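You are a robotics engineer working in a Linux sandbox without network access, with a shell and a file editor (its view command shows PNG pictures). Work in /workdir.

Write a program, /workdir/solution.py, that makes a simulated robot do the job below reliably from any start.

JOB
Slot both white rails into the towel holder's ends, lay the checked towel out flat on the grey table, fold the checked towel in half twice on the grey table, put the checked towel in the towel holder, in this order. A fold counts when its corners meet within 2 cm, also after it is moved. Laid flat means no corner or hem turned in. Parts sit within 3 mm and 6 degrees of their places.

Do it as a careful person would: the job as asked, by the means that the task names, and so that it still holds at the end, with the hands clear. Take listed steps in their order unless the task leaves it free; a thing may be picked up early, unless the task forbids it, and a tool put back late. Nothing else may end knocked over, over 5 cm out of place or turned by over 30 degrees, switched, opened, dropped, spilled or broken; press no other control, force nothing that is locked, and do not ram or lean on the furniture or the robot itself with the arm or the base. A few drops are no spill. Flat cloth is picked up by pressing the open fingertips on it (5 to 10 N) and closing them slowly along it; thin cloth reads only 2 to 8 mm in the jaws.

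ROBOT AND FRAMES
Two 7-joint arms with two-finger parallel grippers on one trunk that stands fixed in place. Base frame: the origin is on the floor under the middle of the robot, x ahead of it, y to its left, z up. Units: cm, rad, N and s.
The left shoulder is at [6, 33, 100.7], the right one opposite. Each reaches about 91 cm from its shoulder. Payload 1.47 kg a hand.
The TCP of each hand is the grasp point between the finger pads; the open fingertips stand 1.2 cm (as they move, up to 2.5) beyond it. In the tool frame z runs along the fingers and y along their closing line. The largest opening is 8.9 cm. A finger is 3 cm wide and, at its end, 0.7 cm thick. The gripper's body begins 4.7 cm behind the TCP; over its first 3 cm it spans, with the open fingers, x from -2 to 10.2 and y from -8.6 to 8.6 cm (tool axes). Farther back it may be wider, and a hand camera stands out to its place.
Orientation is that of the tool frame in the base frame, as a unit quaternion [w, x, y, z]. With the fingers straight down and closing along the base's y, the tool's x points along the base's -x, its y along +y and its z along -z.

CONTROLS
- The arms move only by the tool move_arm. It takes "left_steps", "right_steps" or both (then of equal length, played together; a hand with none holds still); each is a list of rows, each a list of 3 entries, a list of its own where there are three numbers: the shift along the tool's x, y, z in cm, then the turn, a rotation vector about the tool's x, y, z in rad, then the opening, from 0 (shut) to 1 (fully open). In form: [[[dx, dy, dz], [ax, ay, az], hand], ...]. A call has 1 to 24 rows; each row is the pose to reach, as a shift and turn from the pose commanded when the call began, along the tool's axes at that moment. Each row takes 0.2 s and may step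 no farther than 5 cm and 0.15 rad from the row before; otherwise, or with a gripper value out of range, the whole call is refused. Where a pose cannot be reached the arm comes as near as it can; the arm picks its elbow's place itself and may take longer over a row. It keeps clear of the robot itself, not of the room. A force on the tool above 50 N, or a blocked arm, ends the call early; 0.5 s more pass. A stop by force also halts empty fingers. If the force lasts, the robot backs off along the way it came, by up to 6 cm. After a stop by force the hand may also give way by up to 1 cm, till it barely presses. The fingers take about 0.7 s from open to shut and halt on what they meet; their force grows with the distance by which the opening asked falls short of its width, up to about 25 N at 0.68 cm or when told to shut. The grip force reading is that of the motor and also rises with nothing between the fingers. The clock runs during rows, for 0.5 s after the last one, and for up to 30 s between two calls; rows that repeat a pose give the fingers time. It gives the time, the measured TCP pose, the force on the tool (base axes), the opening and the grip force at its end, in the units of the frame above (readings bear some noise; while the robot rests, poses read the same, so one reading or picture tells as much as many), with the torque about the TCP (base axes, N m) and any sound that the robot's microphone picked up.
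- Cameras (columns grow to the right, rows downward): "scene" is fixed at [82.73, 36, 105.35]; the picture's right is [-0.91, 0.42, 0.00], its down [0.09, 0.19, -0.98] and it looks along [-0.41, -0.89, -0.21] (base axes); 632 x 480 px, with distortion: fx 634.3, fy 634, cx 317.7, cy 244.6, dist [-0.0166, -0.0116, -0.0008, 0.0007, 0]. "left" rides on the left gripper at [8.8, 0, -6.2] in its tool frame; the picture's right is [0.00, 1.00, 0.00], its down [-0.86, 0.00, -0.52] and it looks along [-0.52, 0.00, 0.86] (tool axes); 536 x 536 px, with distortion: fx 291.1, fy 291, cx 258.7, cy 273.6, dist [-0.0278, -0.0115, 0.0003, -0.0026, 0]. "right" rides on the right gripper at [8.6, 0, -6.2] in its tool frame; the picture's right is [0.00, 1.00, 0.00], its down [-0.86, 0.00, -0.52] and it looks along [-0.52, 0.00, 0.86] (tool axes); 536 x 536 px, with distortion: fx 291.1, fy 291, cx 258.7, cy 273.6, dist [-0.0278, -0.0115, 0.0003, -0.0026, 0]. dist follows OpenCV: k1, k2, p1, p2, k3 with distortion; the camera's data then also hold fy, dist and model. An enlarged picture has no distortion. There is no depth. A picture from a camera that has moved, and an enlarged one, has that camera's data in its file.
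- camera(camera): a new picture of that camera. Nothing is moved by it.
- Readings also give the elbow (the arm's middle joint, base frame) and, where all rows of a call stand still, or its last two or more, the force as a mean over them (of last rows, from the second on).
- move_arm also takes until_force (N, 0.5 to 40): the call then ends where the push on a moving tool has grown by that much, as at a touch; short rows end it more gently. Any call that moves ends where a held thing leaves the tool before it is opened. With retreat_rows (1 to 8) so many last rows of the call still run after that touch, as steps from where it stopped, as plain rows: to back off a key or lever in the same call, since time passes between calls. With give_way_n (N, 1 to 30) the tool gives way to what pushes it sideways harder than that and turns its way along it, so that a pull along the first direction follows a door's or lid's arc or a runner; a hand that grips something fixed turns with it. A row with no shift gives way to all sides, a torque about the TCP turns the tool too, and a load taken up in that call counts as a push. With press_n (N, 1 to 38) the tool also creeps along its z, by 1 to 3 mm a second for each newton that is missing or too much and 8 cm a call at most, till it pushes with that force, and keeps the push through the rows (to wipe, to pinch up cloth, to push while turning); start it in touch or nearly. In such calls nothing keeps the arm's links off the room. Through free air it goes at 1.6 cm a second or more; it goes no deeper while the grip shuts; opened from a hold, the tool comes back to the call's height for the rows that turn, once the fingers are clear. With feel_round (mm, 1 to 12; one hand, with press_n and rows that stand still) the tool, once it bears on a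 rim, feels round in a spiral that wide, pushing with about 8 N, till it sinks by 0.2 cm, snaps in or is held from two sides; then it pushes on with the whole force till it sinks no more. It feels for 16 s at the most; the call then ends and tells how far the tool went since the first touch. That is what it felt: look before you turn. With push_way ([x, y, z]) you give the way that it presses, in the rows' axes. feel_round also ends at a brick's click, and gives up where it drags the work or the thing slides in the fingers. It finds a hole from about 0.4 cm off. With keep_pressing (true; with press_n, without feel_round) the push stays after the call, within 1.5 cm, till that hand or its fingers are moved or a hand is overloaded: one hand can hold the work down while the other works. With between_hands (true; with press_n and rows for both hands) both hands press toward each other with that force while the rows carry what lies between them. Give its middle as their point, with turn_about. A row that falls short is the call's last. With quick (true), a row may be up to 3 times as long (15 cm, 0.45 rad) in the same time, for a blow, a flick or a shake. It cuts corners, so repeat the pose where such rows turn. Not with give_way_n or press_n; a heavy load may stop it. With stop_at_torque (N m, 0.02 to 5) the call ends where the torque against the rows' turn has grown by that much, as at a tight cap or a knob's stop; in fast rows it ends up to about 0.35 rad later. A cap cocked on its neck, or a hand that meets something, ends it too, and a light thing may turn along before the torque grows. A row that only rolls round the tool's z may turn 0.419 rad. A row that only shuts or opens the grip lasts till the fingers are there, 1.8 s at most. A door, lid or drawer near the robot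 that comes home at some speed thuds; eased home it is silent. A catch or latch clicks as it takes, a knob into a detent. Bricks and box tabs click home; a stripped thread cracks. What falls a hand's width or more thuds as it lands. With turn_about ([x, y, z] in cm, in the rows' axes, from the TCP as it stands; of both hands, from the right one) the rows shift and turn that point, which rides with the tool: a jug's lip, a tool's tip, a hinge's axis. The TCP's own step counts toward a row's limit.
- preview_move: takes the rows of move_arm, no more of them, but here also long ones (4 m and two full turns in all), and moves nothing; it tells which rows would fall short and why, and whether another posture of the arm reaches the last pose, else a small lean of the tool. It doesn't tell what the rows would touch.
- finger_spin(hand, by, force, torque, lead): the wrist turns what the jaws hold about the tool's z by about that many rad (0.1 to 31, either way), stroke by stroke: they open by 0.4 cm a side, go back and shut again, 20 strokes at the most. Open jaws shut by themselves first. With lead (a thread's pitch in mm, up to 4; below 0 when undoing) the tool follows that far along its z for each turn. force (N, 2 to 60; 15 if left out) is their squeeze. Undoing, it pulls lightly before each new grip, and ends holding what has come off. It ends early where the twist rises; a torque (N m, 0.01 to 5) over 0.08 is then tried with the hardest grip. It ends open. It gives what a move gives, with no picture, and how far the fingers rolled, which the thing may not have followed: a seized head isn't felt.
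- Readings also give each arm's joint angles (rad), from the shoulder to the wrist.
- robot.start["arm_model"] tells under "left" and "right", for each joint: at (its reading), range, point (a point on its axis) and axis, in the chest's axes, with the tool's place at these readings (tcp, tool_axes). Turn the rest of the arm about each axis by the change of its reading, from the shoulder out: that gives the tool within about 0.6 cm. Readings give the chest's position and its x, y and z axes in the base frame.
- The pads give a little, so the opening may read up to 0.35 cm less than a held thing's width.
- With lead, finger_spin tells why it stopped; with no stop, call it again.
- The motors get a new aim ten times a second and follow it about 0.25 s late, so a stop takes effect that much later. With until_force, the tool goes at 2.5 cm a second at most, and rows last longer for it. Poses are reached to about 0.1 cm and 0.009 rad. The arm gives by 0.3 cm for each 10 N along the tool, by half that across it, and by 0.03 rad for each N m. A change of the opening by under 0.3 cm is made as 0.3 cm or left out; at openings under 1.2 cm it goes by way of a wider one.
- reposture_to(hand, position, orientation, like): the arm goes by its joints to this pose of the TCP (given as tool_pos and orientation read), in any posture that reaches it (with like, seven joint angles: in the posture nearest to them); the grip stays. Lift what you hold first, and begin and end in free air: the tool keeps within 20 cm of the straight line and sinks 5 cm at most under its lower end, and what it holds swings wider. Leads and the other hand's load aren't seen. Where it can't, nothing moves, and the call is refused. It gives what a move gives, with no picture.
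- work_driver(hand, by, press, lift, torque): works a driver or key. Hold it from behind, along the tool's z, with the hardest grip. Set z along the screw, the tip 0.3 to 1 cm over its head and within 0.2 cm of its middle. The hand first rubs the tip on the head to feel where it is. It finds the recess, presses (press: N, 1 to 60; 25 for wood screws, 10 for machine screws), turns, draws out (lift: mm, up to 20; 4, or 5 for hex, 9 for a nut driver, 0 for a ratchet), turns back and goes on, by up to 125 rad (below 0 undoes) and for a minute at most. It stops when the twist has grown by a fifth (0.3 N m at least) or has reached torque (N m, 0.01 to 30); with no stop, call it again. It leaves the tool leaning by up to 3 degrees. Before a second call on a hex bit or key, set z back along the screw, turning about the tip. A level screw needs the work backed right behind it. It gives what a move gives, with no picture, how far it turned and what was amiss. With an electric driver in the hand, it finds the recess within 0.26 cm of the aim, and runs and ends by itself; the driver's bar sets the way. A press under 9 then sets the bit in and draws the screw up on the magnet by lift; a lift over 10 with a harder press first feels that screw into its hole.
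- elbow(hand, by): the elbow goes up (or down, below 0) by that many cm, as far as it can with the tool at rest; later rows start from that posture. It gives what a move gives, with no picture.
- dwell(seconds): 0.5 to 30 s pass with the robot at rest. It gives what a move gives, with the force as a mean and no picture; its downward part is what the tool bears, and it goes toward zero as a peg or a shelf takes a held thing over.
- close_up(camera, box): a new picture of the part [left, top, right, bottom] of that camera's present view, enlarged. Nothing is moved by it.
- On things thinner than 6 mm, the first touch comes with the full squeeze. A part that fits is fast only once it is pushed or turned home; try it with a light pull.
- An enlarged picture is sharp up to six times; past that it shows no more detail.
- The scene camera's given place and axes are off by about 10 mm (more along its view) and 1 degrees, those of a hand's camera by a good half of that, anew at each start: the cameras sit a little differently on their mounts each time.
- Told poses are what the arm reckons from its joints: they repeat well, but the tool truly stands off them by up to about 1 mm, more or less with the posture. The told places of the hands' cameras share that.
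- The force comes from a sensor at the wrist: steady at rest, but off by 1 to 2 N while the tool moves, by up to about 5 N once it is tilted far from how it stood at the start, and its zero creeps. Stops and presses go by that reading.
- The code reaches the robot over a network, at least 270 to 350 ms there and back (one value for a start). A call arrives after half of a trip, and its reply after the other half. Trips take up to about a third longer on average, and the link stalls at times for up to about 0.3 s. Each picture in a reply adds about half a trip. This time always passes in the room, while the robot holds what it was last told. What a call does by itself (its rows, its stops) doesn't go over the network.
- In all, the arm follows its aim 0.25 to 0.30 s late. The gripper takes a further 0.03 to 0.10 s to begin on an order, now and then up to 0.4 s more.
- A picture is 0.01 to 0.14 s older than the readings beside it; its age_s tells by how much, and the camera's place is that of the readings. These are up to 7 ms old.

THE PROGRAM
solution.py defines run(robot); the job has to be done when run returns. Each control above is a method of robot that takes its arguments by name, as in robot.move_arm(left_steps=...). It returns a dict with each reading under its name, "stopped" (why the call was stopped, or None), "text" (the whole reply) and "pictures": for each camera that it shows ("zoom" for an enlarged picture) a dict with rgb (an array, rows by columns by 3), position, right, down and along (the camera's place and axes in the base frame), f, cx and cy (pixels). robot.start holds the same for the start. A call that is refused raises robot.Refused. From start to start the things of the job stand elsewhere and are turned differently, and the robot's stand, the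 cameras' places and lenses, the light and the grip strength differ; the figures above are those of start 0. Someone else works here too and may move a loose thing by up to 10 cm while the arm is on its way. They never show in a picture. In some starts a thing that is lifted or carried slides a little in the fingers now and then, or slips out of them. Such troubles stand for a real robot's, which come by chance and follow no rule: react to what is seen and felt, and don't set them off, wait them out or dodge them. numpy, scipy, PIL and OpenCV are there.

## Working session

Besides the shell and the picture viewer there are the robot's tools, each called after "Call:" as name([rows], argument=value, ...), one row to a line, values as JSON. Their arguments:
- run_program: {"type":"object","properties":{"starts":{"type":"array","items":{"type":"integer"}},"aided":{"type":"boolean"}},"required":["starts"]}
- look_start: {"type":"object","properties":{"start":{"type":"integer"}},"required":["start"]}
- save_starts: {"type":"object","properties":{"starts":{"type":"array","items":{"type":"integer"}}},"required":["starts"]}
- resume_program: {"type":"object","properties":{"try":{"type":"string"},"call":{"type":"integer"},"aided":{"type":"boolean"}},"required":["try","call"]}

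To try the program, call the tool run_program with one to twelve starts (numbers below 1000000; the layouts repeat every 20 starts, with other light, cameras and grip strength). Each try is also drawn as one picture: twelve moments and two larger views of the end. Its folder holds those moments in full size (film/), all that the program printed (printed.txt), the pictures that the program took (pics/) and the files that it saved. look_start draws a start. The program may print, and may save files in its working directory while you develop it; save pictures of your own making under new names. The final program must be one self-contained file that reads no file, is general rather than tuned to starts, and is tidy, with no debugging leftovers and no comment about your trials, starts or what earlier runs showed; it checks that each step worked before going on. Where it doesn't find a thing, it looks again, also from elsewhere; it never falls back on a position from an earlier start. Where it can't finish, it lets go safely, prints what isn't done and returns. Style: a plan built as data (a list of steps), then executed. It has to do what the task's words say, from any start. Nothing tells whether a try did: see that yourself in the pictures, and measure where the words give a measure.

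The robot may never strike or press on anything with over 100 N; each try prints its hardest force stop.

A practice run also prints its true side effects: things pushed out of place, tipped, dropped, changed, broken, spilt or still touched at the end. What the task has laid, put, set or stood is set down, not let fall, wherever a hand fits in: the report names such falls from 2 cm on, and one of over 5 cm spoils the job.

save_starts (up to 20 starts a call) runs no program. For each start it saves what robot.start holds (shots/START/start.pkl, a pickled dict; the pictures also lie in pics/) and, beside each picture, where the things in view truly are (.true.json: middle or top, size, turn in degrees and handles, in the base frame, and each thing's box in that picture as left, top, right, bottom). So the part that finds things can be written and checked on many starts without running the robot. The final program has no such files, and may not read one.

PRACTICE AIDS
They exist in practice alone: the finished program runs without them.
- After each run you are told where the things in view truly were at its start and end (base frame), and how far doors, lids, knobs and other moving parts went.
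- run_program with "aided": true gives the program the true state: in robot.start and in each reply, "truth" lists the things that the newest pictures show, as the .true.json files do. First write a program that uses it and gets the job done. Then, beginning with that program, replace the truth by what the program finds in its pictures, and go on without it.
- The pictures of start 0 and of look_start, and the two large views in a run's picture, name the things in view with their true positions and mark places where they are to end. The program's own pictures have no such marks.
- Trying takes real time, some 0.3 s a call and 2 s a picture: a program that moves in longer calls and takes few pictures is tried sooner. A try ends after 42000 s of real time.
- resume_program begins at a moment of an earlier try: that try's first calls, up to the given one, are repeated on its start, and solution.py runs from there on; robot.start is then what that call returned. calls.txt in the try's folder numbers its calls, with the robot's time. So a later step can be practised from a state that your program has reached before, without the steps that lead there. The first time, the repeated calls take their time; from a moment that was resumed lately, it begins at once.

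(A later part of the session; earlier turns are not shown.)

```bash
cd /workdir; cat src/40_rails.py src/90_plan.py
```

```text
# ---------------------------------------------------------------- slotting the rails

ENTRY_TILT = 0.047
ENTRY_SWINGS = (0.0, 0.009, -0.009)
CARRY_CLEARANCE = 2.0
SIGHTING = {"height": 0.8, "short": 0.4, "inward": 3.8}
END_PLAY = (HOLDER_SIZE[1] - 2 * BOARD - RAIL_SIZE[0]) / 2
SEARCH_SPOTS = [(50, -48), (50, -15), (45, -70), (70, -40), (50, 10)]
HANDOVER_SPOT, HANDOVER_ROLL = np.array([44.0, -4.0, 94.0]), -0.62


def rail_held(point, turn=(0, 0, 0)):
    """A rail in the axes of a hand that grips this point of it, turned so from straight onto its top edge."""
    tool = Rotation.from_euler("zyx", turn).as_matrix() @ np.diag([1.0, -1.0, -1.0])
    return replace(rail_at((0, 0), 0), centre=-np.asarray(point, float) @ tool, axes=tool.T, play=IN_JAWS)


BY_FACES = rail_held([3, 0, 1.1])
BY_EDGES = rail_held([3, -1.65, 0], (0, 0, PI / 2))
BY_FAR_END = rail_held([-8, 0, 1.3], (PI, -0.5, 0))


def hand_for(held, rail, back=0.0, gap=None):
    """The hand's pose that has the rail as held, or so far back from that."""
    axes = rail.axes @ held.axes.T
    return replace(Aim.of(rail.centre - axes @ (held.centre + [0, 0, back]), axes), gap=gap)


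class HolderWork:
    """Keeps track of the holder and slots its rails, with the right hand."""

    def __init__(self, arms, eye):
        self.arms, self.eye = arms, eye
        self.holder = self.overview = self.held = None
        self.loose, self.filled = [], []

    def search(self):
        for spot in SEARCH_SPOTS:
            self.holder = spot_holder(self.eye.look(spot, 55), spot)
            if self.holder:
                return
        raise Trouble("the towel holder is not in sight")

    def view_from_above(self):
        """A picture with the holder in its middle; the holder's rough pose is taken from it."""
        for _ in range(4):
            if self.holder is None:
                self.search()
            before = self.holder
            view = self.eye.look(before.centre, 38, closing_yaw("right", before.centre, heading(before.angle)))
            self.holder = spot_holder(view, before.centre)
            if self.holder:
                self.holder = holder_at(self.holder.centre, nearest_turn(self.holder.angle, before.angle))
                if np.linalg.norm(self.holder.centre - before.centre) < 5:
                    return view
        raise Trouble("the towel holder could not be brought into view")

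    def calibrate(self):
        """Finds how the camera really sits on its mount, from pictures of the holder taken all round."""
        views = [self.view_from_above()]
        bodies = [self.holder] + spot_rails(views[0], self.holder)
        centre = self.holder.centre[:2]
        for turn, distance, aside in ((-PI / 2, 30, 0), (-0.3, 42, 11), (0.3, 42, -11), (PI / 2, 24, 0)):
            yaw = easy_yaw("right", centre) + turn
            views.append(self.eye.look(centre + aside * left_of(heading(yaw)), distance, yaw))
        bodies, mount, shares = fit_bodies(views, bodies, np.zeros(6), True, (20, 12, 6, 3, 2, 2))
        log("calibrated", mount, shares, bodies[0].centre, math.degrees(bodies[0].angle))
        if shares[0] < 0.55 or max(abs(mount) / MOUNT_SPREAD) > 4:
            raise Trouble("the pictures of the towel holder do not agree")
        self.eye.mount, self.holder = mount, bodies[0]

    def inspect(self):
        """Looks where the holder is, whether the rails pushed home are still there, and where loose ones are."""
        self.overview = self.view_from_above()
        self.holder, share = locate_holder(self.overview, self.holder)
        if share < 0.4:
            raise Trouble("the towel holder's outline could not be made out")
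        self.filled = [end for end in self.filled if is_seated(self.overview, self.holder, end)]
        self.loose = spot_rails(self.overview, self.holder, self.filled)
        log("inspect", share, self.holder.centre, self.filled, [self.holder.to_local(b.centre) for b in self.loose])

    def choose_way(self):
        """Which slot the first loose rail goes to, the wall that the camera is to be over, and the yaw to grip with.

        The turn on the way is to pass by the other rail, and the wrist is to stay well within its range.
        """
        rail, ways = self.loose[0], []
        for end, half_turns, side in itertools.product({1, -1} - set(self.filled), (0, 1), (1, -1)):
            spot = self.holder.to_world([end * (SLOT_OFFSET - SIGHTING["inward"]), 0, 0])
            yaw = nearest_turn(rail.angle + half_turns * PI, easy_yaw("right", rail.centre), 2 * PI)
            turn = nearest_turn(self.holder.angle + side * PI / 2 - yaw, 0, 2 * PI)
            swept = at_height([spot[:2] + along * heading(yaw + share * turn)
                               for along in range(-10, 11) for share in np.linspace(0, 1, 10)], TABLE_Z)
            crosses = any((abs(other.to_local(swept)[:, :2]) < RAIL_SIZE[:2] / 2 + 0.3).all(1).any()
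                          for other in self.loose[1:])
            strain = max(abs(yaw - easy_yaw("right", rail.centre)), abs(yaw + turn - easy_yaw("right", spot)))
            ways.append((strain + 10 * (strain > 2.45) + 2 * crosses + 0.2 * abs(turn), end, side, yaw))
        return min(ways)[1:]

    def examine_rail(self, yaw):
        """The first loose rail's full pose, from pictures of both its sides; its x points against the yaw."""
        rough = rail_at(self.loose[0].centre, yaw + PI)
        views = [self.overview] + [self.eye.look(rough.centre[:2] + aside * left_of(heading(yaw)), 30, yaw)
                                   for aside in (13, -13)]
        slotted = [replace(rail_in_slot(self.holder, end), play=FIXED) for end in self.filled]
        dump("examine", (views, rough, self.loose[1:] + slotted + [self.holder]))
        rail, share = locate_rail(views, rough, self.loose[1:] + slotted + [self.holder])
        if share < 0.5:
            raise Trouble("the rail could not be made out")
        return rail

    def grip(self, hand, held, rail, width):
        """Comes onto the rail from 4.5 cm away and shuts the jaws on it."""
        arms = self.arms
        arms.go({hand: hand_for(held, rail, 4.5, width + 2.6)})
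        if not arms.go({hand: hand_for(held, rail)}, until_force=6):
            raise Trouble("the fingers met something on their way to the rail")
        arms.go({hand: arms.shifted(hand, 0, gap=0)})
        if abs(arms.width(hand) - width) > 0.35:
            raise Trouble("the rail is not in the jaws")
        arms.holding = {hand}

    def pick_rail(self, yaw):
        """Takes up the first loose rail by its faces, with one end under the camera."""
        rail = self.examine_rail(yaw)
        upright = rail.axes[2, 2] > 0.7
        self.held = BY_FACES if upright else BY_EDGES
        self.arms.go({"right": hand_for(self.held, rail, 10, FULL_GAP)}, rest=1)
        bodies = [replace(rail, play=ON_TABLE if upright else FALLEN)] + self.loose[1:] + [self.holder]
        bodies, _, shares = fit_bodies([self.eye.snap()], bodies, self.eye.mount)
        log("near", shares, rail.to_local(bodies[0].centre), self.holder.to_local(bodies[-1].centre))
        if shares[0] < 0.4 or np.linalg.norm(bodies[0].centre - rail.centre) > 1.2:
            raise Trouble("the rail is no longer where it was")
        self.grip("right", self.held, rail, RAIL_SIZE[1 if upright else 2])
        self.lift_clear()
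        if not upright:
            self.turn_upright()

    def turn_upright(self):
        """Passes a rail that is held by its edges to the left hand, and takes it back by its faces."""
        arms = self.arms
        level = replace(BY_FACES, centre=HANDOVER_SPOT, axes=level_axes(-PI / 2))
        rolled = level.moved([0, 0, 0, HANDOVER_ROLL, 0, 0])
        arms.go({"right": replace(arms.here("right"), pos=at_height(arms.pos("right"), HANDOVER_SPOT[2]))},
                {"right": hand_for(BY_EDGES, rolled), "left": hand_for(BY_FAR_END, rolled, 14)}, step=3)
        self.grip("left", BY_FAR_END, rolled, RAIL_SIZE[1])
        arms.go({"right": hand_for(BY_EDGES, rolled, gap=7)}, {"right": hand_for(BY_EDGES, rolled, 9)})
        arms.go({"right": hand_for(BY_FACES, level, 12), "left": hand_for(BY_FAR_END, level)})
        self.grip("right", BY_FACES, level, RAIL_SIZE[1])
        self.held = BY_FACES
        arms.go({"left": hand_for(BY_FAR_END, level, gap=4)}, {"left": hand_for(BY_FAR_END, level, 9)},
                {"left": PARKED["left"]})

    def rail_in_hand(self):
        axes = self.arms.axes("right")
        return replace(self.held, centre=self.arms.pos("right") + axes @ self.held.centre, axes=axes @ self.held.axes)

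    def lift_clear(self):
        """Lifts the rail straight up till it is clear of the holder's rim."""
        lowest = self.rail_in_hand().to_world(BOX_CORNERS * RAIL_SIZE)[:, 2].min()
        rise = np.array([0, 0, max(0.0, RIM_Z + CARRY_CLEARANCE - lowest)])
        self.arms.go({"right": self.arms.shifted("right", rise)}, step=1.2)

    def over_slot(self, slot, height, short=0.0, tilt=0.0, inward=0.0, swing=0.0):
        """The move that has the rail's end under the camera so high above the rim and so far short of home.

        slot names the holder's end and the wall that the camera is over. tilt raises the rail's other end and
        swing moves it aside.
        """
        end, side = slot
        axes = self.holder.axes @ level_axes(swing - side * PI / 2) @ Rotation.from_euler("y", tilt).as_matrix()
        corner = self.holder.to_world([end * (SLOT_OFFSET - inward), side * (short - RAIL_SIZE[0] / 2),
                                       HOLDER_SIZE[2] + height])
        rail = replace(self.held, centre=corner - axes @ (RAIL_SIZE * [0.5, 0, -0.5]), axes=axes)
        return {"right": hand_for(self.held, rail)}

    def carry(self, slot):
        """Brings the rail along the holder, and then turns it across, beside its slot."""
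        spot = self.holder.to_world([slot[0] * (SLOT_OFFSET - SIGHTING["inward"]), 0, 0])
        lengthwise = self.holder.axes[:, 0] * self.holder.axes[:, 0].dot(spot - self.rail_in_hand().centre)
        self.arms.go({"right": self.arms.shifted("right", lengthwise)},
                     self.over_slot(slot, **dict(SIGHTING, height=CARRY_CLEARANCE)), step=2)

    def measure(self):
        """Sees in one picture how the rail sits in the jaws and where the holder is; gives how far the rail slid."""
        if self.arms.width("right") < RAIL_SIZE[1] / 2:
            raise Slipped("the rail has left the jaws")
        expected, holder = self.rail_in_hand(), replace(self.holder, play=CLOSE_BY)
        (rail, holder), _, shares = fit_bodies([self.eye.snap()], [expected, holder], self.eye.mount,
                                               reaches=(40, 20, 10, 5, 2, 2))
        log("held", shares, expected.to_local(rail.centre), np.degrees(Rotation.from_matrix(expected.axes.T @ rail.axes).as_rotvec()), self.holder.to_local(holder.centre))
        if min(shares) < 0.4:
            raise Trouble("the rail and its slot could not be made out")
        axes, ends = self.arms.axes("right"), RAIL_SIZE * [[0.5, 0, 0], [-0.5, 0, 0]]
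        self.holder = holder
        self.held = replace(rail, centre=(rail.centre - self.arms.pos("right")) @ axes, axes=axes.T @ rail.axes)
        if self.held.to_local([[1.5, 0, 2.5], [-1.5, 0, 2.5]])[:, 2].min() < -RAIL_SIZE[2] / 2 - 0.1:
            raise Trouble("the rail sits too deep in the jaws")
        return np.linalg.norm(rail.to_world(ends) - expected.to_world(ends), axis=1).max()

    def sight(self, slot):
        """Holds the rail just over the rim beside its slot till it is seen to sit still in the jaws."""
        for _ in range(4):
            self.arms.go(self.over_slot(slot, **SIGHTING), step=1.5, rest=2)
            if self.measure() < 0.7:
                return
            self.lift_clear()
        raise Trouble("the rail keeps sliding in the jaws")

    def push_home(self, slot, swing):
        """Dips one end of the rail into its slot, sets it against the wall, levels it and lowers it.

        Tells whether it went all the way down.
        """
        arms = self.arms

        def pose(*arguments):
            return self.over_slot(slot, *arguments, swing=swing)

        arms.go(pose(0.45, 0.3, ENTRY_TILT), step=1, rest=1)
        arms.go(pose(0.45, 0.3, ENTRY_TILT), rest=1)
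        levelled = pose(-1.1, -END_PLAY / 2)
        arms.go(pose(-0.65, 0.3, ENTRY_TILT), pose(-0.65, -END_PLAY / 2, ENTRY_TILT), levelled,
                step=0.15, until_force=5)
        log("in", swing, arms.pos("right") - levelled["right"].pos, arms.force("right"), arms.readings["right_torque"])
        if arms.pos("right")[2] < levelled["right"].pos[2] + 0.5:
            arms.go(pose(-1.5), pose(FLOOR_Z - RIM_Z - 0.8), step=0.3, until_force=7)
        log("home", arms.pos("right") - pose(FLOOR_Z - RIM_Z)["right"].pos, arms.force("right"))
        return arms.pos("right")[2] < pose(FLOOR_Z - RIM_Z)["right"].pos[2] + 0.45

    def stand_back(self):
        """Stands the held rail lengthwise in the holder, away from the other loose one."""
        aside = sum(-math.copysign(4.0, self.holder.to_local(other.centre)[1]) for other in self.loose[1:])
        angle = nearest_turn(self.holder.angle, easy_yaw("right", self.holder.centre) + PI)
        spot = self.holder.to_world([0, aside, 0])
        self.lift_clear()
        self.arms.go({"right": hand_for(self.held, rail_at(spot, angle, RIM_Z + CARRY_CLEARANCE))}, step=2)
        self.arms.go({"right": hand_for(self.held, rail_at(spot, angle, FLOOR_Z - 1))}, step=0.4, until_force=6)

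    def insert(self, slot):
        """Tries the rail in its slot, each time measured afresh and swung a little differently."""
        self.carry(slot)
        for swing in ENTRY_SWINGS:
            self.sight(slot)
            if self.push_home(slot, swing):
                return
            self.lift_clear()
        raise Trouble("the rail does not go into its slot")

    def slot_rail(self):
        """Slots a loose rail; if it will not go in, it is stood back in the holder."""
        arms = self.arms
        if not self.loose:
            raise Trouble("no loose rail is in sight")
        end, side, yaw = self.choose_way()
        try:
            self.pick_rail(yaw)
            self.insert((end, side))
            self.filled.append(end)
        except Trouble as trouble:
            if arms.holding == {"right"} and not isinstance(trouble, Slipped):
                self.stand_back()
            raise
        finally:
            arms.holding.clear()
            arms.go({"right": arms.shifted("right", 0, gap=arms.width("right") + 2.6)},
                    {"right": arms.shifted("right", np.array([0, 0, 10]))})

    def fill(self, count):
        """Slots another rail, unless so many are in already."""
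        if len(self.filled) < count:
            self.slot_rail()
            self.inspect()
        self.require(count)

    def require(self, count):
        if len(self.filled) < count:
            raise Trouble("a rail is not seen in its slot")

    def confirm(self):
        """Looks afresh where the holder is and that both rails are in."""
        self.inspect()
        self.require(2)


# ---------------------------------------------------------------- the plan

@dataclass
class Step:
    """act raises Trouble unless it has worked. The hands are then freed, and it or an earlier step is done again."""
    name: str
    act: Callable
    free_hands: Callable
    back_to: str = None
    tries: int = 4


def park(arms):
    """Opens both hands, lifts them and takes them away from the work."""
    arms.holding.clear()
    for hand in HANDS:
        arms.go({hand: arms.shifted(hand, 0, FULL_GAP)},
                {hand: arms.shifted(hand, np.array([0, 0, max(0.0, PARKED[hand].pos[2] - arms.pos(hand)[2])]))})
    arms.go(PARKED)


def make_plan(arms):
    eye = Eye(arms)
    work, spreader = HolderWork(arms, eye), Spreader(arms, eye)
    folder = Folder(arms, spreader, work)
    clear, put_down = partial(park, arms), spreader.put_down
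    log(keep(arms, eye, work, spreader, folder))
    rails, hang, flat = "find the rails", "hang the towel by a corner", "lay the towel flat"
    check_half, check_quarter = "see that the first fold meets", "see that the second fold meets"
    half, quarter = (TOWEL_WIDTH, TOWEL_LENGTH / 2), (TOWEL_LENGTH / 2, TOWEL_WIDTH / 2)
    return [
        Step("take the hands aside", partial(arms.go, PARKED), clear),
        Step("calibrate the camera", work.calibrate, clear),
        Step(rails, work.inspect, clear),
        Step("slot the first rail", partial(work.fill, 1), clear, rails, 6),
        Step("slot the second rail", partial(work.fill, 2), clear, rails, 6),
        Step("find room on the table", lambda: spreader.survey(work.holder), clear),
        Step(hang, spreader.hang_by_corner, put_down, hang, 8),
        Step("stretch its diagonal", spreader.stretch_diagonal, put_down, hang, 6),
        Step("lay it down by a hem", spreader.lay_roughly, put_down, hang, 6),
        Step(flat, spreader.lay_flat, put_down, hang, 6),
        Step("pinch its middle", folder.pinch_single, clear, flat),
        Step("fold it in half", partial(folder.fold, FIRST_FOLD), put_down, hang),
        Step(check_half, partial(folder.check, *half, TABLE_Z + 0.4), clear, hang),
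        Step("pinch its new middle", folder.pinch_double, put_down, hang),
        Step("fold it in half again", partial(folder.fold, SECOND_FOLD), put_down, hang),
        Step("look at the holder again", work.confirm, clear, rails),
        Step(check_quarter, partial(folder.check, *quarter, TABLE_Z + 0.8), clear, hang),
        Step("take up the folded towel", folder.scoop, clear, check_quarter),
        Step("lay it in the holder", folder.stow, put_down, hang),
        Step("see that it lies folded in the holder", partial(folder.check, *quarter, FLOOR_Z + 0.8), clear, hang),
        Step("take the hands clear", clear, clear),
    ]


def execute(plan):
    """Works through the plan; gives the steps that are left undone."""
    names, failures, index = [step.name for step in plan], collections.Counter(), 0
    while index < len(plan):
        step = plan[index]
        try:
            log(begin(step))
            step.act()
            index += 1
        except Trouble as trouble:
            print(f"Could not {step.name}: {trouble}.")
            log("TROUBLE", repr(trouble))
            with contextlib.suppress(Trouble):
                step.free_hands()
            failures[step.name] += 1
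            if failures[step.name] == step.tries:
                break
            index = names.index(step.back_to or step.name)
    return plan[index:]


def run(robot):
    arms = Arms(robot)
    undone = execute(make_plan(arms))
    if undone:
        with contextlib.suppress(Trouble):
            park(arms)
        print("Not done: " + "; ".join(step.name for step in undone) + ".")
    else:
        print("The rails are slotted, and the folded towel is in the holder.")
```

```bash
cd /workdir; cat src/50_cloth.py src/70_folds.py
```

```text
# ---------------------------------------------------------------- seeing the towel and the free table

TOWEL_LENGTH, TOWEL_WIDTH = 46.5, 33.2
CLOTH_Z = TABLE_Z + 0.2
OUTLINE_STEP = 0.15
TRUE_CORNER = 1.5


def is_yellow(tones):
    return (tones[..., 1] > 0.38) & (tones[..., 1] > 1.9 * tones[..., 0])


def fit_line(points):
    """A point on the line through the points, its direction from the first to the last, and their scatter."""
    middle = points.mean(0)
    _, spread, ways = np.linalg.svd(points - middle, full_matrices=False)
    return middle, ways[0] * math.copysign(1.0, ways[0] @ (points[-1] - points[0])), spread[1] / math.sqrt(len(points))


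def crossing(one, other):
    """Where two lines, each a point and a direction, meet."""
    return one[0] + one[1] * ((other[0] - one[0]) @ left_of(other[1])) / (one[1] @ left_of(other[1]) + 1e-9)


@dataclass
class Corner:
    """A pointed place of the towel's outline; its edges lead anticlockwise and clockwise from the tip.

    The lower the flaw, the more it looks like a true corner that lies flat.
    """
    tip: np.ndarray
    edges: np.ndarray
    flaw: float

    @property
    def inward(self):
        return unit(self.edges.sum(0))


class Cloth:
    """The towel as one picture shows it, taken to lie at height z."""

    def __init__(self, view, near, z=CLOTH_Z):
        self.chart = chart = Chart(near, 42, 0.14)
        self.tones, seen = chart.draw(view, z)
        self.yellow = is_yellow(self.tones) & seen
        warmth = ndimage.gaussian_filter(self.tones[..., 0] + self.tones[..., 1], 0.7)
        striped = (warmth > 0.13) & (self.tones[..., 0] < 0.18) & chart.grown(self.yellow, 1.2) & seen
        mask = (striped | self.yellow) & (warmth > cv2.dilate(warmth, chart.disc(0.3)) / 2)
        patches = chart.patches(chart.tidy(mask, 0.55, 0.15), 25)
        if not patches:
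            raise Trouble("the towel is not in sight")
        self.mask = ndimage.binary_fill_holes(patches[0])
        self.area = self.mask.sum() * chart.cell**2
        self.centre = chart.points[self.mask].mean(0)
        self.unseen = chart.grown(~seen, 0.8)
        self.whole = not (self.mask & self.unseen).any()
        self.outline = self._trace()

    def _trace(self):
        """Evenly spaced points round the towel, anticlockwise."""
        contour = max(cv2.findContours(self.mask.astype(np.uint8), cv2.RETR_EXTERNAL, cv2.CHAIN_APPROX_NONE)[0], key=len)
        points = ndimage.gaussian_filter1d(self.chart.place(contour[:, 0]), 1.2, axis=0, mode="wrap")
        if cv2.contourArea(points.astype(np.float32), oriented=True) < 0:
            points = points[::-1]
        run = np.concatenate([[0], np.cumsum(np.linalg.norm(np.diff(points, axis=0), axis=1))])
        return np.stack([np.interp(np.arange(0, run[-1], OUTLINE_STEP), run, column) for column in points.T], axis=1)

    def at(self, layer, points):
        column, row = np.moveaxis(np.clip(self.chart.pixel(points).round().astype(int), 0, self.chart.size - 1), -1, 0)
        return layer[row, column]

    def corners(self):
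        """The pointed places of the outline, the most corner-like first."""
        span = round(2.5 / OUTLINE_STEP)
        before, after = self.outline - np.roll(self.outline, span, 0), np.roll(self.outline, -span, 0) - self.outline
        turns = np.arctan2(before[:, 0] * after[:, 1] - before[:, 1] * after[:, 0], (before * after).sum(1))
        peaks = np.flatnonzero((turns > 0.7) & (turns == ndimage.maximum_filter1d(turns, 2 * span, mode="wrap")))
        return sorted((self._corner(k) for k in peaks if not self.at(self.unseen, self.outline[k])),
                      key=lambda corner: corner.flaw)

    def _corner(self, index):
        """A true corner is square and sharp, and holds one plain, evenly lit check with a stripe on each side."""
        steps = np.arange(round(0.7 / OUTLINE_STEP), round(5.5 / OUTLINE_STEP))
        lines = [fit_line(self.outline.take(index + side * steps, axis=0, mode="wrap")) for side in (1, -1)]
        edges, tip = np.array([line[1] for line in lines]), self.outline[index]
        bluntness = np.linalg.norm(crossing(*lines) - tip)
        if bluntness < 1.2:
            tip = crossing(*lines)
        grid = tip + np.moveaxis(np.meshgrid(*[np.arange(1.2, 6.7, 0.2)] * 2, indexing="ij"), 0, -1) @ edges
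        yellow, light = self.at(self.yellow, grid), self.at(self.tones[..., 2], grid)
        flaws = [abs(edges[0] @ edges[1]) / 0.4, max(line[2] for line in lines) / 0.3, bluntness / 1.5,
                 (1 - yellow[:12, :12].mean()) / 0.2, light[:12, :12].std() / 0.15,
                 yellow[12:, :12].mean(1).min(), yellow[:12, 12:].mean(0).min()]
        return Corner(tip, edges, float(np.linalg.norm(flaws)))

    def tip_toward(self, way):
        """The end of the towel that reaches farthest this way, as a corner."""
        tip = self.outline[np.argmax(self.outline @ way)]
        for corner in self.corners():
            if corner.flaw < TRUE_CORNER and np.linalg.norm(corner.tip - tip) < 2:
                return corner
        around = self.chart.points[self.mask]
        inward = angle_of(around[np.linalg.norm(around - tip, axis=1) < 6].mean(0) - tip)
        return Corner(tip, np.array([heading(inward - PI / 4), heading(inward + PI / 4)]), 2.0)

    def quadrangle(self):
        """The corners of the four-sided figure that fits the outline, anticlockwise from the start of a long side.

        Also gives how far the outline strays from that figure.
        """
        corners = rectangle(*self.chart.box_round(self.mask))
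        for _ in range(3):
            lines = []
            for start, end in zip(corners, np.roll(corners, -1, 0)):
                along = (self.outline - start) @ unit(end - start)
                aside = abs((self.outline - start) @ left_of(unit(end - start)))
                near = (along > 1.5) & (along < np.linalg.norm(end - start) - 1.5) & (aside < 4)
                if near.sum() < 10:
                    return corners, math.inf
                lines.append(fit_line(self.outline[near]))
            corners = np.array([crossing(lines[k - 1], lines[k]) for k in range(4)])
        border = np.concatenate([np.linspace(start, end, 40) for start, end in zip(corners, np.roll(corners, -1, 0))])
        gaps = np.linalg.norm(border[:, None] - self.outline, axis=2)
        return corners, max(gaps.min(1).max(), gaps.min(0).max() - 0.3)


@dataclass
class Spot:
    """A place on the table with a direction that counts as ahead."""
    centre: np.ndarray
    angle: float

    def at(self, ahead, left=0.0):
        return self.centre + ahead * heading(self.angle) + left * left_of(heading(self.angle))

    def moved(self, ahead, left=0.0):
        return Spot(self.at(ahead, left), self.angle)

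    def locate(self, point):
        """How far ahead and to the left a point lies."""
        offset = np.asarray(point)[:2] - self.centre
        return offset @ heading(self.angle), offset @ left_of(heading(self.angle))

    def border(self, behind, ahead, right, left):
        corners = [self.at(-behind, -right), self.at(ahead, -right), self.at(ahead, left), self.at(-behind, left)]
        return np.concatenate([np.linspace(corners[k - 1], corners[k], 24) for k in range(4)])


class Table:
    """Where the table top is free, as far as it has been seen."""

    def __init__(self, views, near, holder):
        self.chart = chart = Chart(near, 52, 0.5)
        seen_at_all, taken = np.zeros((2, chart.size, chart.size), bool)
        edges = []
        for view in views:
            tones, seen = chart.draw(view)
            towel = chart.grown(chart.tidy(is_yellow(tones) & seen, 1.0, 0.5), 2.0)
            taken |= seen & ~towel & (np.linalg.norm(tones[..., :2], axis=-1) > 0.17)
            seen_at_all |= seen
            edges += self._edges(tones, seen & ~towel, near)
        if not edges:
            raise Trouble("the table's edge is not in sight")
        self.edge = max(edges)
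        taken = chart.tidy(taken, 1.0, 1.0) | ~seen_at_all
        box = chart.fill(rectangle(holder.centre, holder.angle, *HOLDER_SIZE[:2]))
        brink = chart.points[..., 0] < self.edge
        self._to_anything = self._distances(taken | box | brink)
        self._to_tall = self._distances(taken & seen_at_all & ~chart.grown(box, 6) & ~chart.grown(brink, 2))

    def _edges(self, tones, seen, near):
        """The x of every long, sharp step between the robot and the given place; the last is the table's edge."""
        steps = np.linalg.norm(tones[3:] - tones[:-3], axis=-1)
        steps = ndimage.maximum_filter1d(steps, 3, axis=0)
        usable = seen[3:] & seen[:-3] & (abs(self.chart.points[3:, :, 1] - near[1]) < 22)
        return [x for x, row, use in zip(self.chart.points[:, 0, 0], steps, usable)
                if x < near[0] - 10 and use.sum() > 50 and np.percentile(row[use], 35) > 0.12]

    def _distances(self, taken):
        return self.chart.cell * (ndimage.distance_transform_edt(~taken) - ndimage.distance_transform_edt(taken))

    def room(self, points, for_hand=False):
        """How far the points are from anything on the table and from its edge, or from what a low hand would strike."""
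        column, row = np.moveaxis(np.clip(self.chart.pixel(points).round().astype(int), 0, self.chart.size - 1), -1, 0)
        return (self._to_tall if for_hand else self._to_anything)[row, column]

    def find_spot(self, angles, cloth_reach, hand_reach, grips):
        """The roomiest place within easy reach for a piece of work.

        Each reach tells how far the cloth or a low hand extends behind, ahead, to the right and to the left of
        the spot; grips are the points, ahead and to the left, that the left and the right hand must come to.
        """
        centres, best = self.chart.points[::2, ::2].reshape(-1, 1, 2), (math.inf, None)
        centres = centres[self.room(centres[:, 0]) > 8]
        for angle in angles:
            spot = Spot(np.zeros(2), angle)
            cloth_room = self.room(centres + spot.border(*cloth_reach)).min(1)
            hand_room = self.room(centres + spot.border(*hand_reach), for_hand=True).min(1)
            cost = np.maximum(7 - cloth_room, 0)**2 + 2 * np.maximum(3 - hand_room, 0)**2
            cost += 25 * (angle - np.median(angles))**2
            for hand, grip in zip(HANDS, grips):
                span = np.linalg.norm(centres[:, 0] + spot.at(*grip) - SHOULDER[hand][:2], axis=1)
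                cost += np.maximum(span - 62, 0)**2 / 30 + np.maximum(50 - span, 0)**2 / 30
            if cost.min() < best[0]:
                best = cost.min(), Spot(centres[cost.argmin(), 0], angle), cloth_room[cost.argmin()], hand_room[cost.argmin()]
        log("spot", best[1].centre, math.degrees(best[1].angle), float(best[2]), float(best[3]))
        return best[1]


# ---------------------------------------------------------------- folding and stowing the towel

CREASE_GAP, CREASE_INSET = 4.8, 1.8


@dataclass
class Fold:
    """How a fold is made: the hands pinch the crease at both ends, lift it and lay it down toward the robot.

    turn is the hands' yaw against the way ahead; hand_reach is the room that they need round the folded towel.
    """
    turn: float
    landing_angles: tuple
    hand_reach: tuple


FIRST_FOLD = Fold(PI / 2, (40, 45, 50), (22, 21, 18, 20))
SECOND_FOLD = Fold(3 * PI / 2, (-45, -35, -25), (18, 9, 13, 21))
SCOOP = {"depth": 5.5, "outside": 1.5, "tilt": 0.06, "side": 1, "lean": 0.45, "end_height": 1.8}
SEED = {"lift": 4.0, "pin": False, "gap": 4.8}


class Folder(TowelHands):
    """Folds the flat towel twice and carries it to the holder."""

    def __init__(self, arms, spreader, work):
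        super().__init__(arms)
        self.spreader, self.work = spreader, work
        self.landing = self.crease = self.half = self.flap = None

    def find_crease(self, fold):
        """Finds the line that halves the towel's long sides; gives where the hands are to pinch it."""
        corners = self.spreader.cloth.quadrangle()[0]
        ends = (corners[[0, 2]] + corners[[1, 3]]) / 2
        self.crease = Spot(ends.mean(0), nearest_turn(angle_of(ends[1] - ends[0]) - PI / 2, 0))
        self.half = np.linalg.norm(ends[1] - ends[0]) / 2 - CREASE_INSET
        self.flap = np.linalg.norm(corners[[0, 2]] - corners[[1, 3]], axis=1).mean() / 2
        self.arms.go(self.pair(self.crease, self.half + 4, HOVER_Z + 12, fold.turn, CREASE_GAP))
        return {hand: (self.crease.at(0, SIDE[hand] * self.half), self.crease.angle + fold.turn) for hand in HANDS}

    def pinch_single(self):
        self.pinch(self.find_crease(FIRST_FOLD), CREASE_GAP)
        truth('scene')

    def pinch_double(self):
        """Raises a ridge in both layers from the edge where they are joined, and then pinches it at the hems."""
        places, gap = self.find_crease(SECOND_FOLD), SEED["gap"]
        self.pinch({"right": places["right"]}, CREASE_GAP)
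        if SEED["pin"]:
            self.touch({"left": places["left"]}, gap)
            self.work_jaws([gap, gap, gap - 0.01], {"left": (0, 0)}, press_n=PRESS)
        span = 2 * self.half - 3
        self.move(*[{"right": fingertips_at("right", at_height(self.crease.at(0, span - math.sqrt(span**2 - lift**2) - self.half),
                                                               TABLE_Z + 0.3 + lift), places["right"][1], 0.0)}
                    for lift in np.linspace(0, SEED["lift"], 4)[1:]], step=2)
        if not SEED["pin"]:
            self.touch({"left": places["left"]}, gap)
        self.gather(["left"], gap)
        truth('scene')

    def fold(self, fold):
        crease, half, flap = self.crease, self.half, self.flap
        self.landing = self.spreader.table.find_spot(
            np.radians(fold.landing_angles), (flap / 2 + 1, flap / 2 + 4, half + 2, half + 2), fold.hand_reach,
            ((flap / 2 + 5, half), (flap / 2 + 5, -half)))
        drop = flap - 1.2

        def at(spot, height, lean=0.0):
            return self.pair(spot, half, TABLE_Z + height, fold.turn, 0.0, lean)

        self.move(at(crease, drop + 4), step=2.5)
        truth('scene')
        end = self.landing.moved(-drop / 2)
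        start = end.moved(drop + 8)
        way = [Spot(crease.centre + share * (start.centre - crease.centre), crease.angle + share * (start.angle - crease.angle))
               for share in np.linspace(0, 1, 5)[1:]]
        self.move(*[at(spot, drop + 4) for spot in way], step=2, rest=3)
        truth('scene')
        self.move(at(end.moved(drop + 7), drop + 1.2), at(end.moved(drop - 4), drop - 3.5, 0.2),
                  at(end.moved(3), 3, 0.6), at(end, 1, 0.6), step=2)
        self.withdraw(HANDS)
        self.spreader.where = self.landing.centre

    def withdraw(self, hands, gap=1.6):
        """Opens the jaws a little and draws the fingers back off the cloth."""
        arms = self.arms
        arms.holding.clear()
        arms.go({hand: arms.shifted(hand, 0, gap) for hand in hands})
        arms.go({hand: arms.shifted(hand, -6 * arms.axes(hand)[:, 2]) for hand in hands}, step=1)
        self.raise_hands(hands)

    def check(self, length, width, z):
        cloth = self.spreader.observe(36, z)
        corners, stray = cloth.quadrangle()
        sides = np.linalg.norm(corners - np.roll(corners, -1, 0), axis=1)
        box = cloth.chart.box_round(cloth.mask)
        log("folded", sides, stray, box[2:], corners.ravel())
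        truth()
        if stray > 3 or box[2] > length + 3 or box[3] > width + 3:
            raise Trouble("the towel's corners do not meet")

    def open_edge(self):
        """The middle of the folded towel's short edge where the hems lie, facing inward, and the towel's length."""
        corners = self.spreader.cloth.quadrangle()[0]
        ends = sorted((corners[[1, 3]] + corners[[2, 0]]) / 2, key=lambda end: -SCOOP["side"] * self.landing.locate(end)[1])
        return Spot(ends[0], angle_of(ends[1] - ends[0])), np.linalg.norm(ends[1] - ends[0])

    def scoop(self):
        """Gathers all layers at an edge into the right hand: one finger pins them, the other comes in from outside."""
        arms, gap, edge = self.arms, SCOOP["depth"] + SCOOP["outside"], self.open_edge()[0]
        inward = heading(edge.angle)
        yaw, point = closing_yaw("right", edge.centre, inward), edge.at(SCOOP["depth"] - gap / 2)
        for z, step in ((HOVER_Z, 4.5), (TABLE_Z + 0.7, 1.2)):
            arms.go({"right": fingertips_at("right", at_height(point, z), yaw, gap, SCOOP["tilt"] * inward)}, step=step, rest=1)
        pos, axes = arms.pos("right"), arms.axes("right")
        arms.play([{"right": (pos, axes, gap)}] * 4, press_n=PRESS)
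        pos, axes = arms.pos("right"), arms.axes("right")
        arms.play([{"right": (pos + at_height(inward * (gap - max(now, 0.8)) / 2, tip_length(now) - tip_length(gap)), axes, now)}
                   for now in [*np.linspace(gap, 1.4, 11)[1:], 0.0]], press_n=PRESS)
        log("scoop", arms.fingertips("right"), arms.width("right"))
        truth('scene')
        if arms.width("right") < 0.44:
            self.release(["right"], gap, {"right": -gap / 2 * inward})
            raise Missed("the jaws did not catch all layers of the folded towel")
        arms.holding.add("right")

    def stow(self):
        arms, holder = self.arms, self.work.holder
        edge, length = self.open_edge()
        turn, drop = closing_yaw("right", edge.centre, heading(edge.angle)) - edge.angle, length - SCOOP["depth"]

        def at(spot, z, lean=0.0):
            return {"right": fingertips_at("right", at_height(spot.centre, z), spot.angle + turn, 0.0, lean * heading(spot.angle))}

        self.move(at(edge.moved(SCOOP["depth"] + 4), TABLE_Z + 9), at(edge.moved(length - 2), RIM_Z + drop + 4), step=2)
        truth('scene')
        angle = nearest_turn(holder.angle + turn, easy_yaw("right", holder.centre)) - turn
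        end = Spot(holder.centre[:2], angle).moved(SCOOP["depth"] - length / 2)
        self.move(at(end.moved(drop + 8), RIM_Z + drop + 4), step=2.5, rest=3)
        truth('scene')
        dump("carry", (self.spreader.eye.snap(), holder))
        self.move(at(end.moved(drop + 7), RIM_Z + drop - 1), at(end.moved(drop - 4), FLOOR_Z + drop - 2, SCOOP["lean"] / 3),
                  at(end.moved(3), FLOOR_Z + SCOOP["end_height"] + 2, SCOOP["lean"]), at(end, FLOOR_Z + SCOOP["end_height"], SCOOP["lean"]), step=2)
        truth('scene')
        log("stow force", arms.force("right"))
        self.withdraw(["right"], 2.5)
        self.spreader.where = holder.centre[:2]
```

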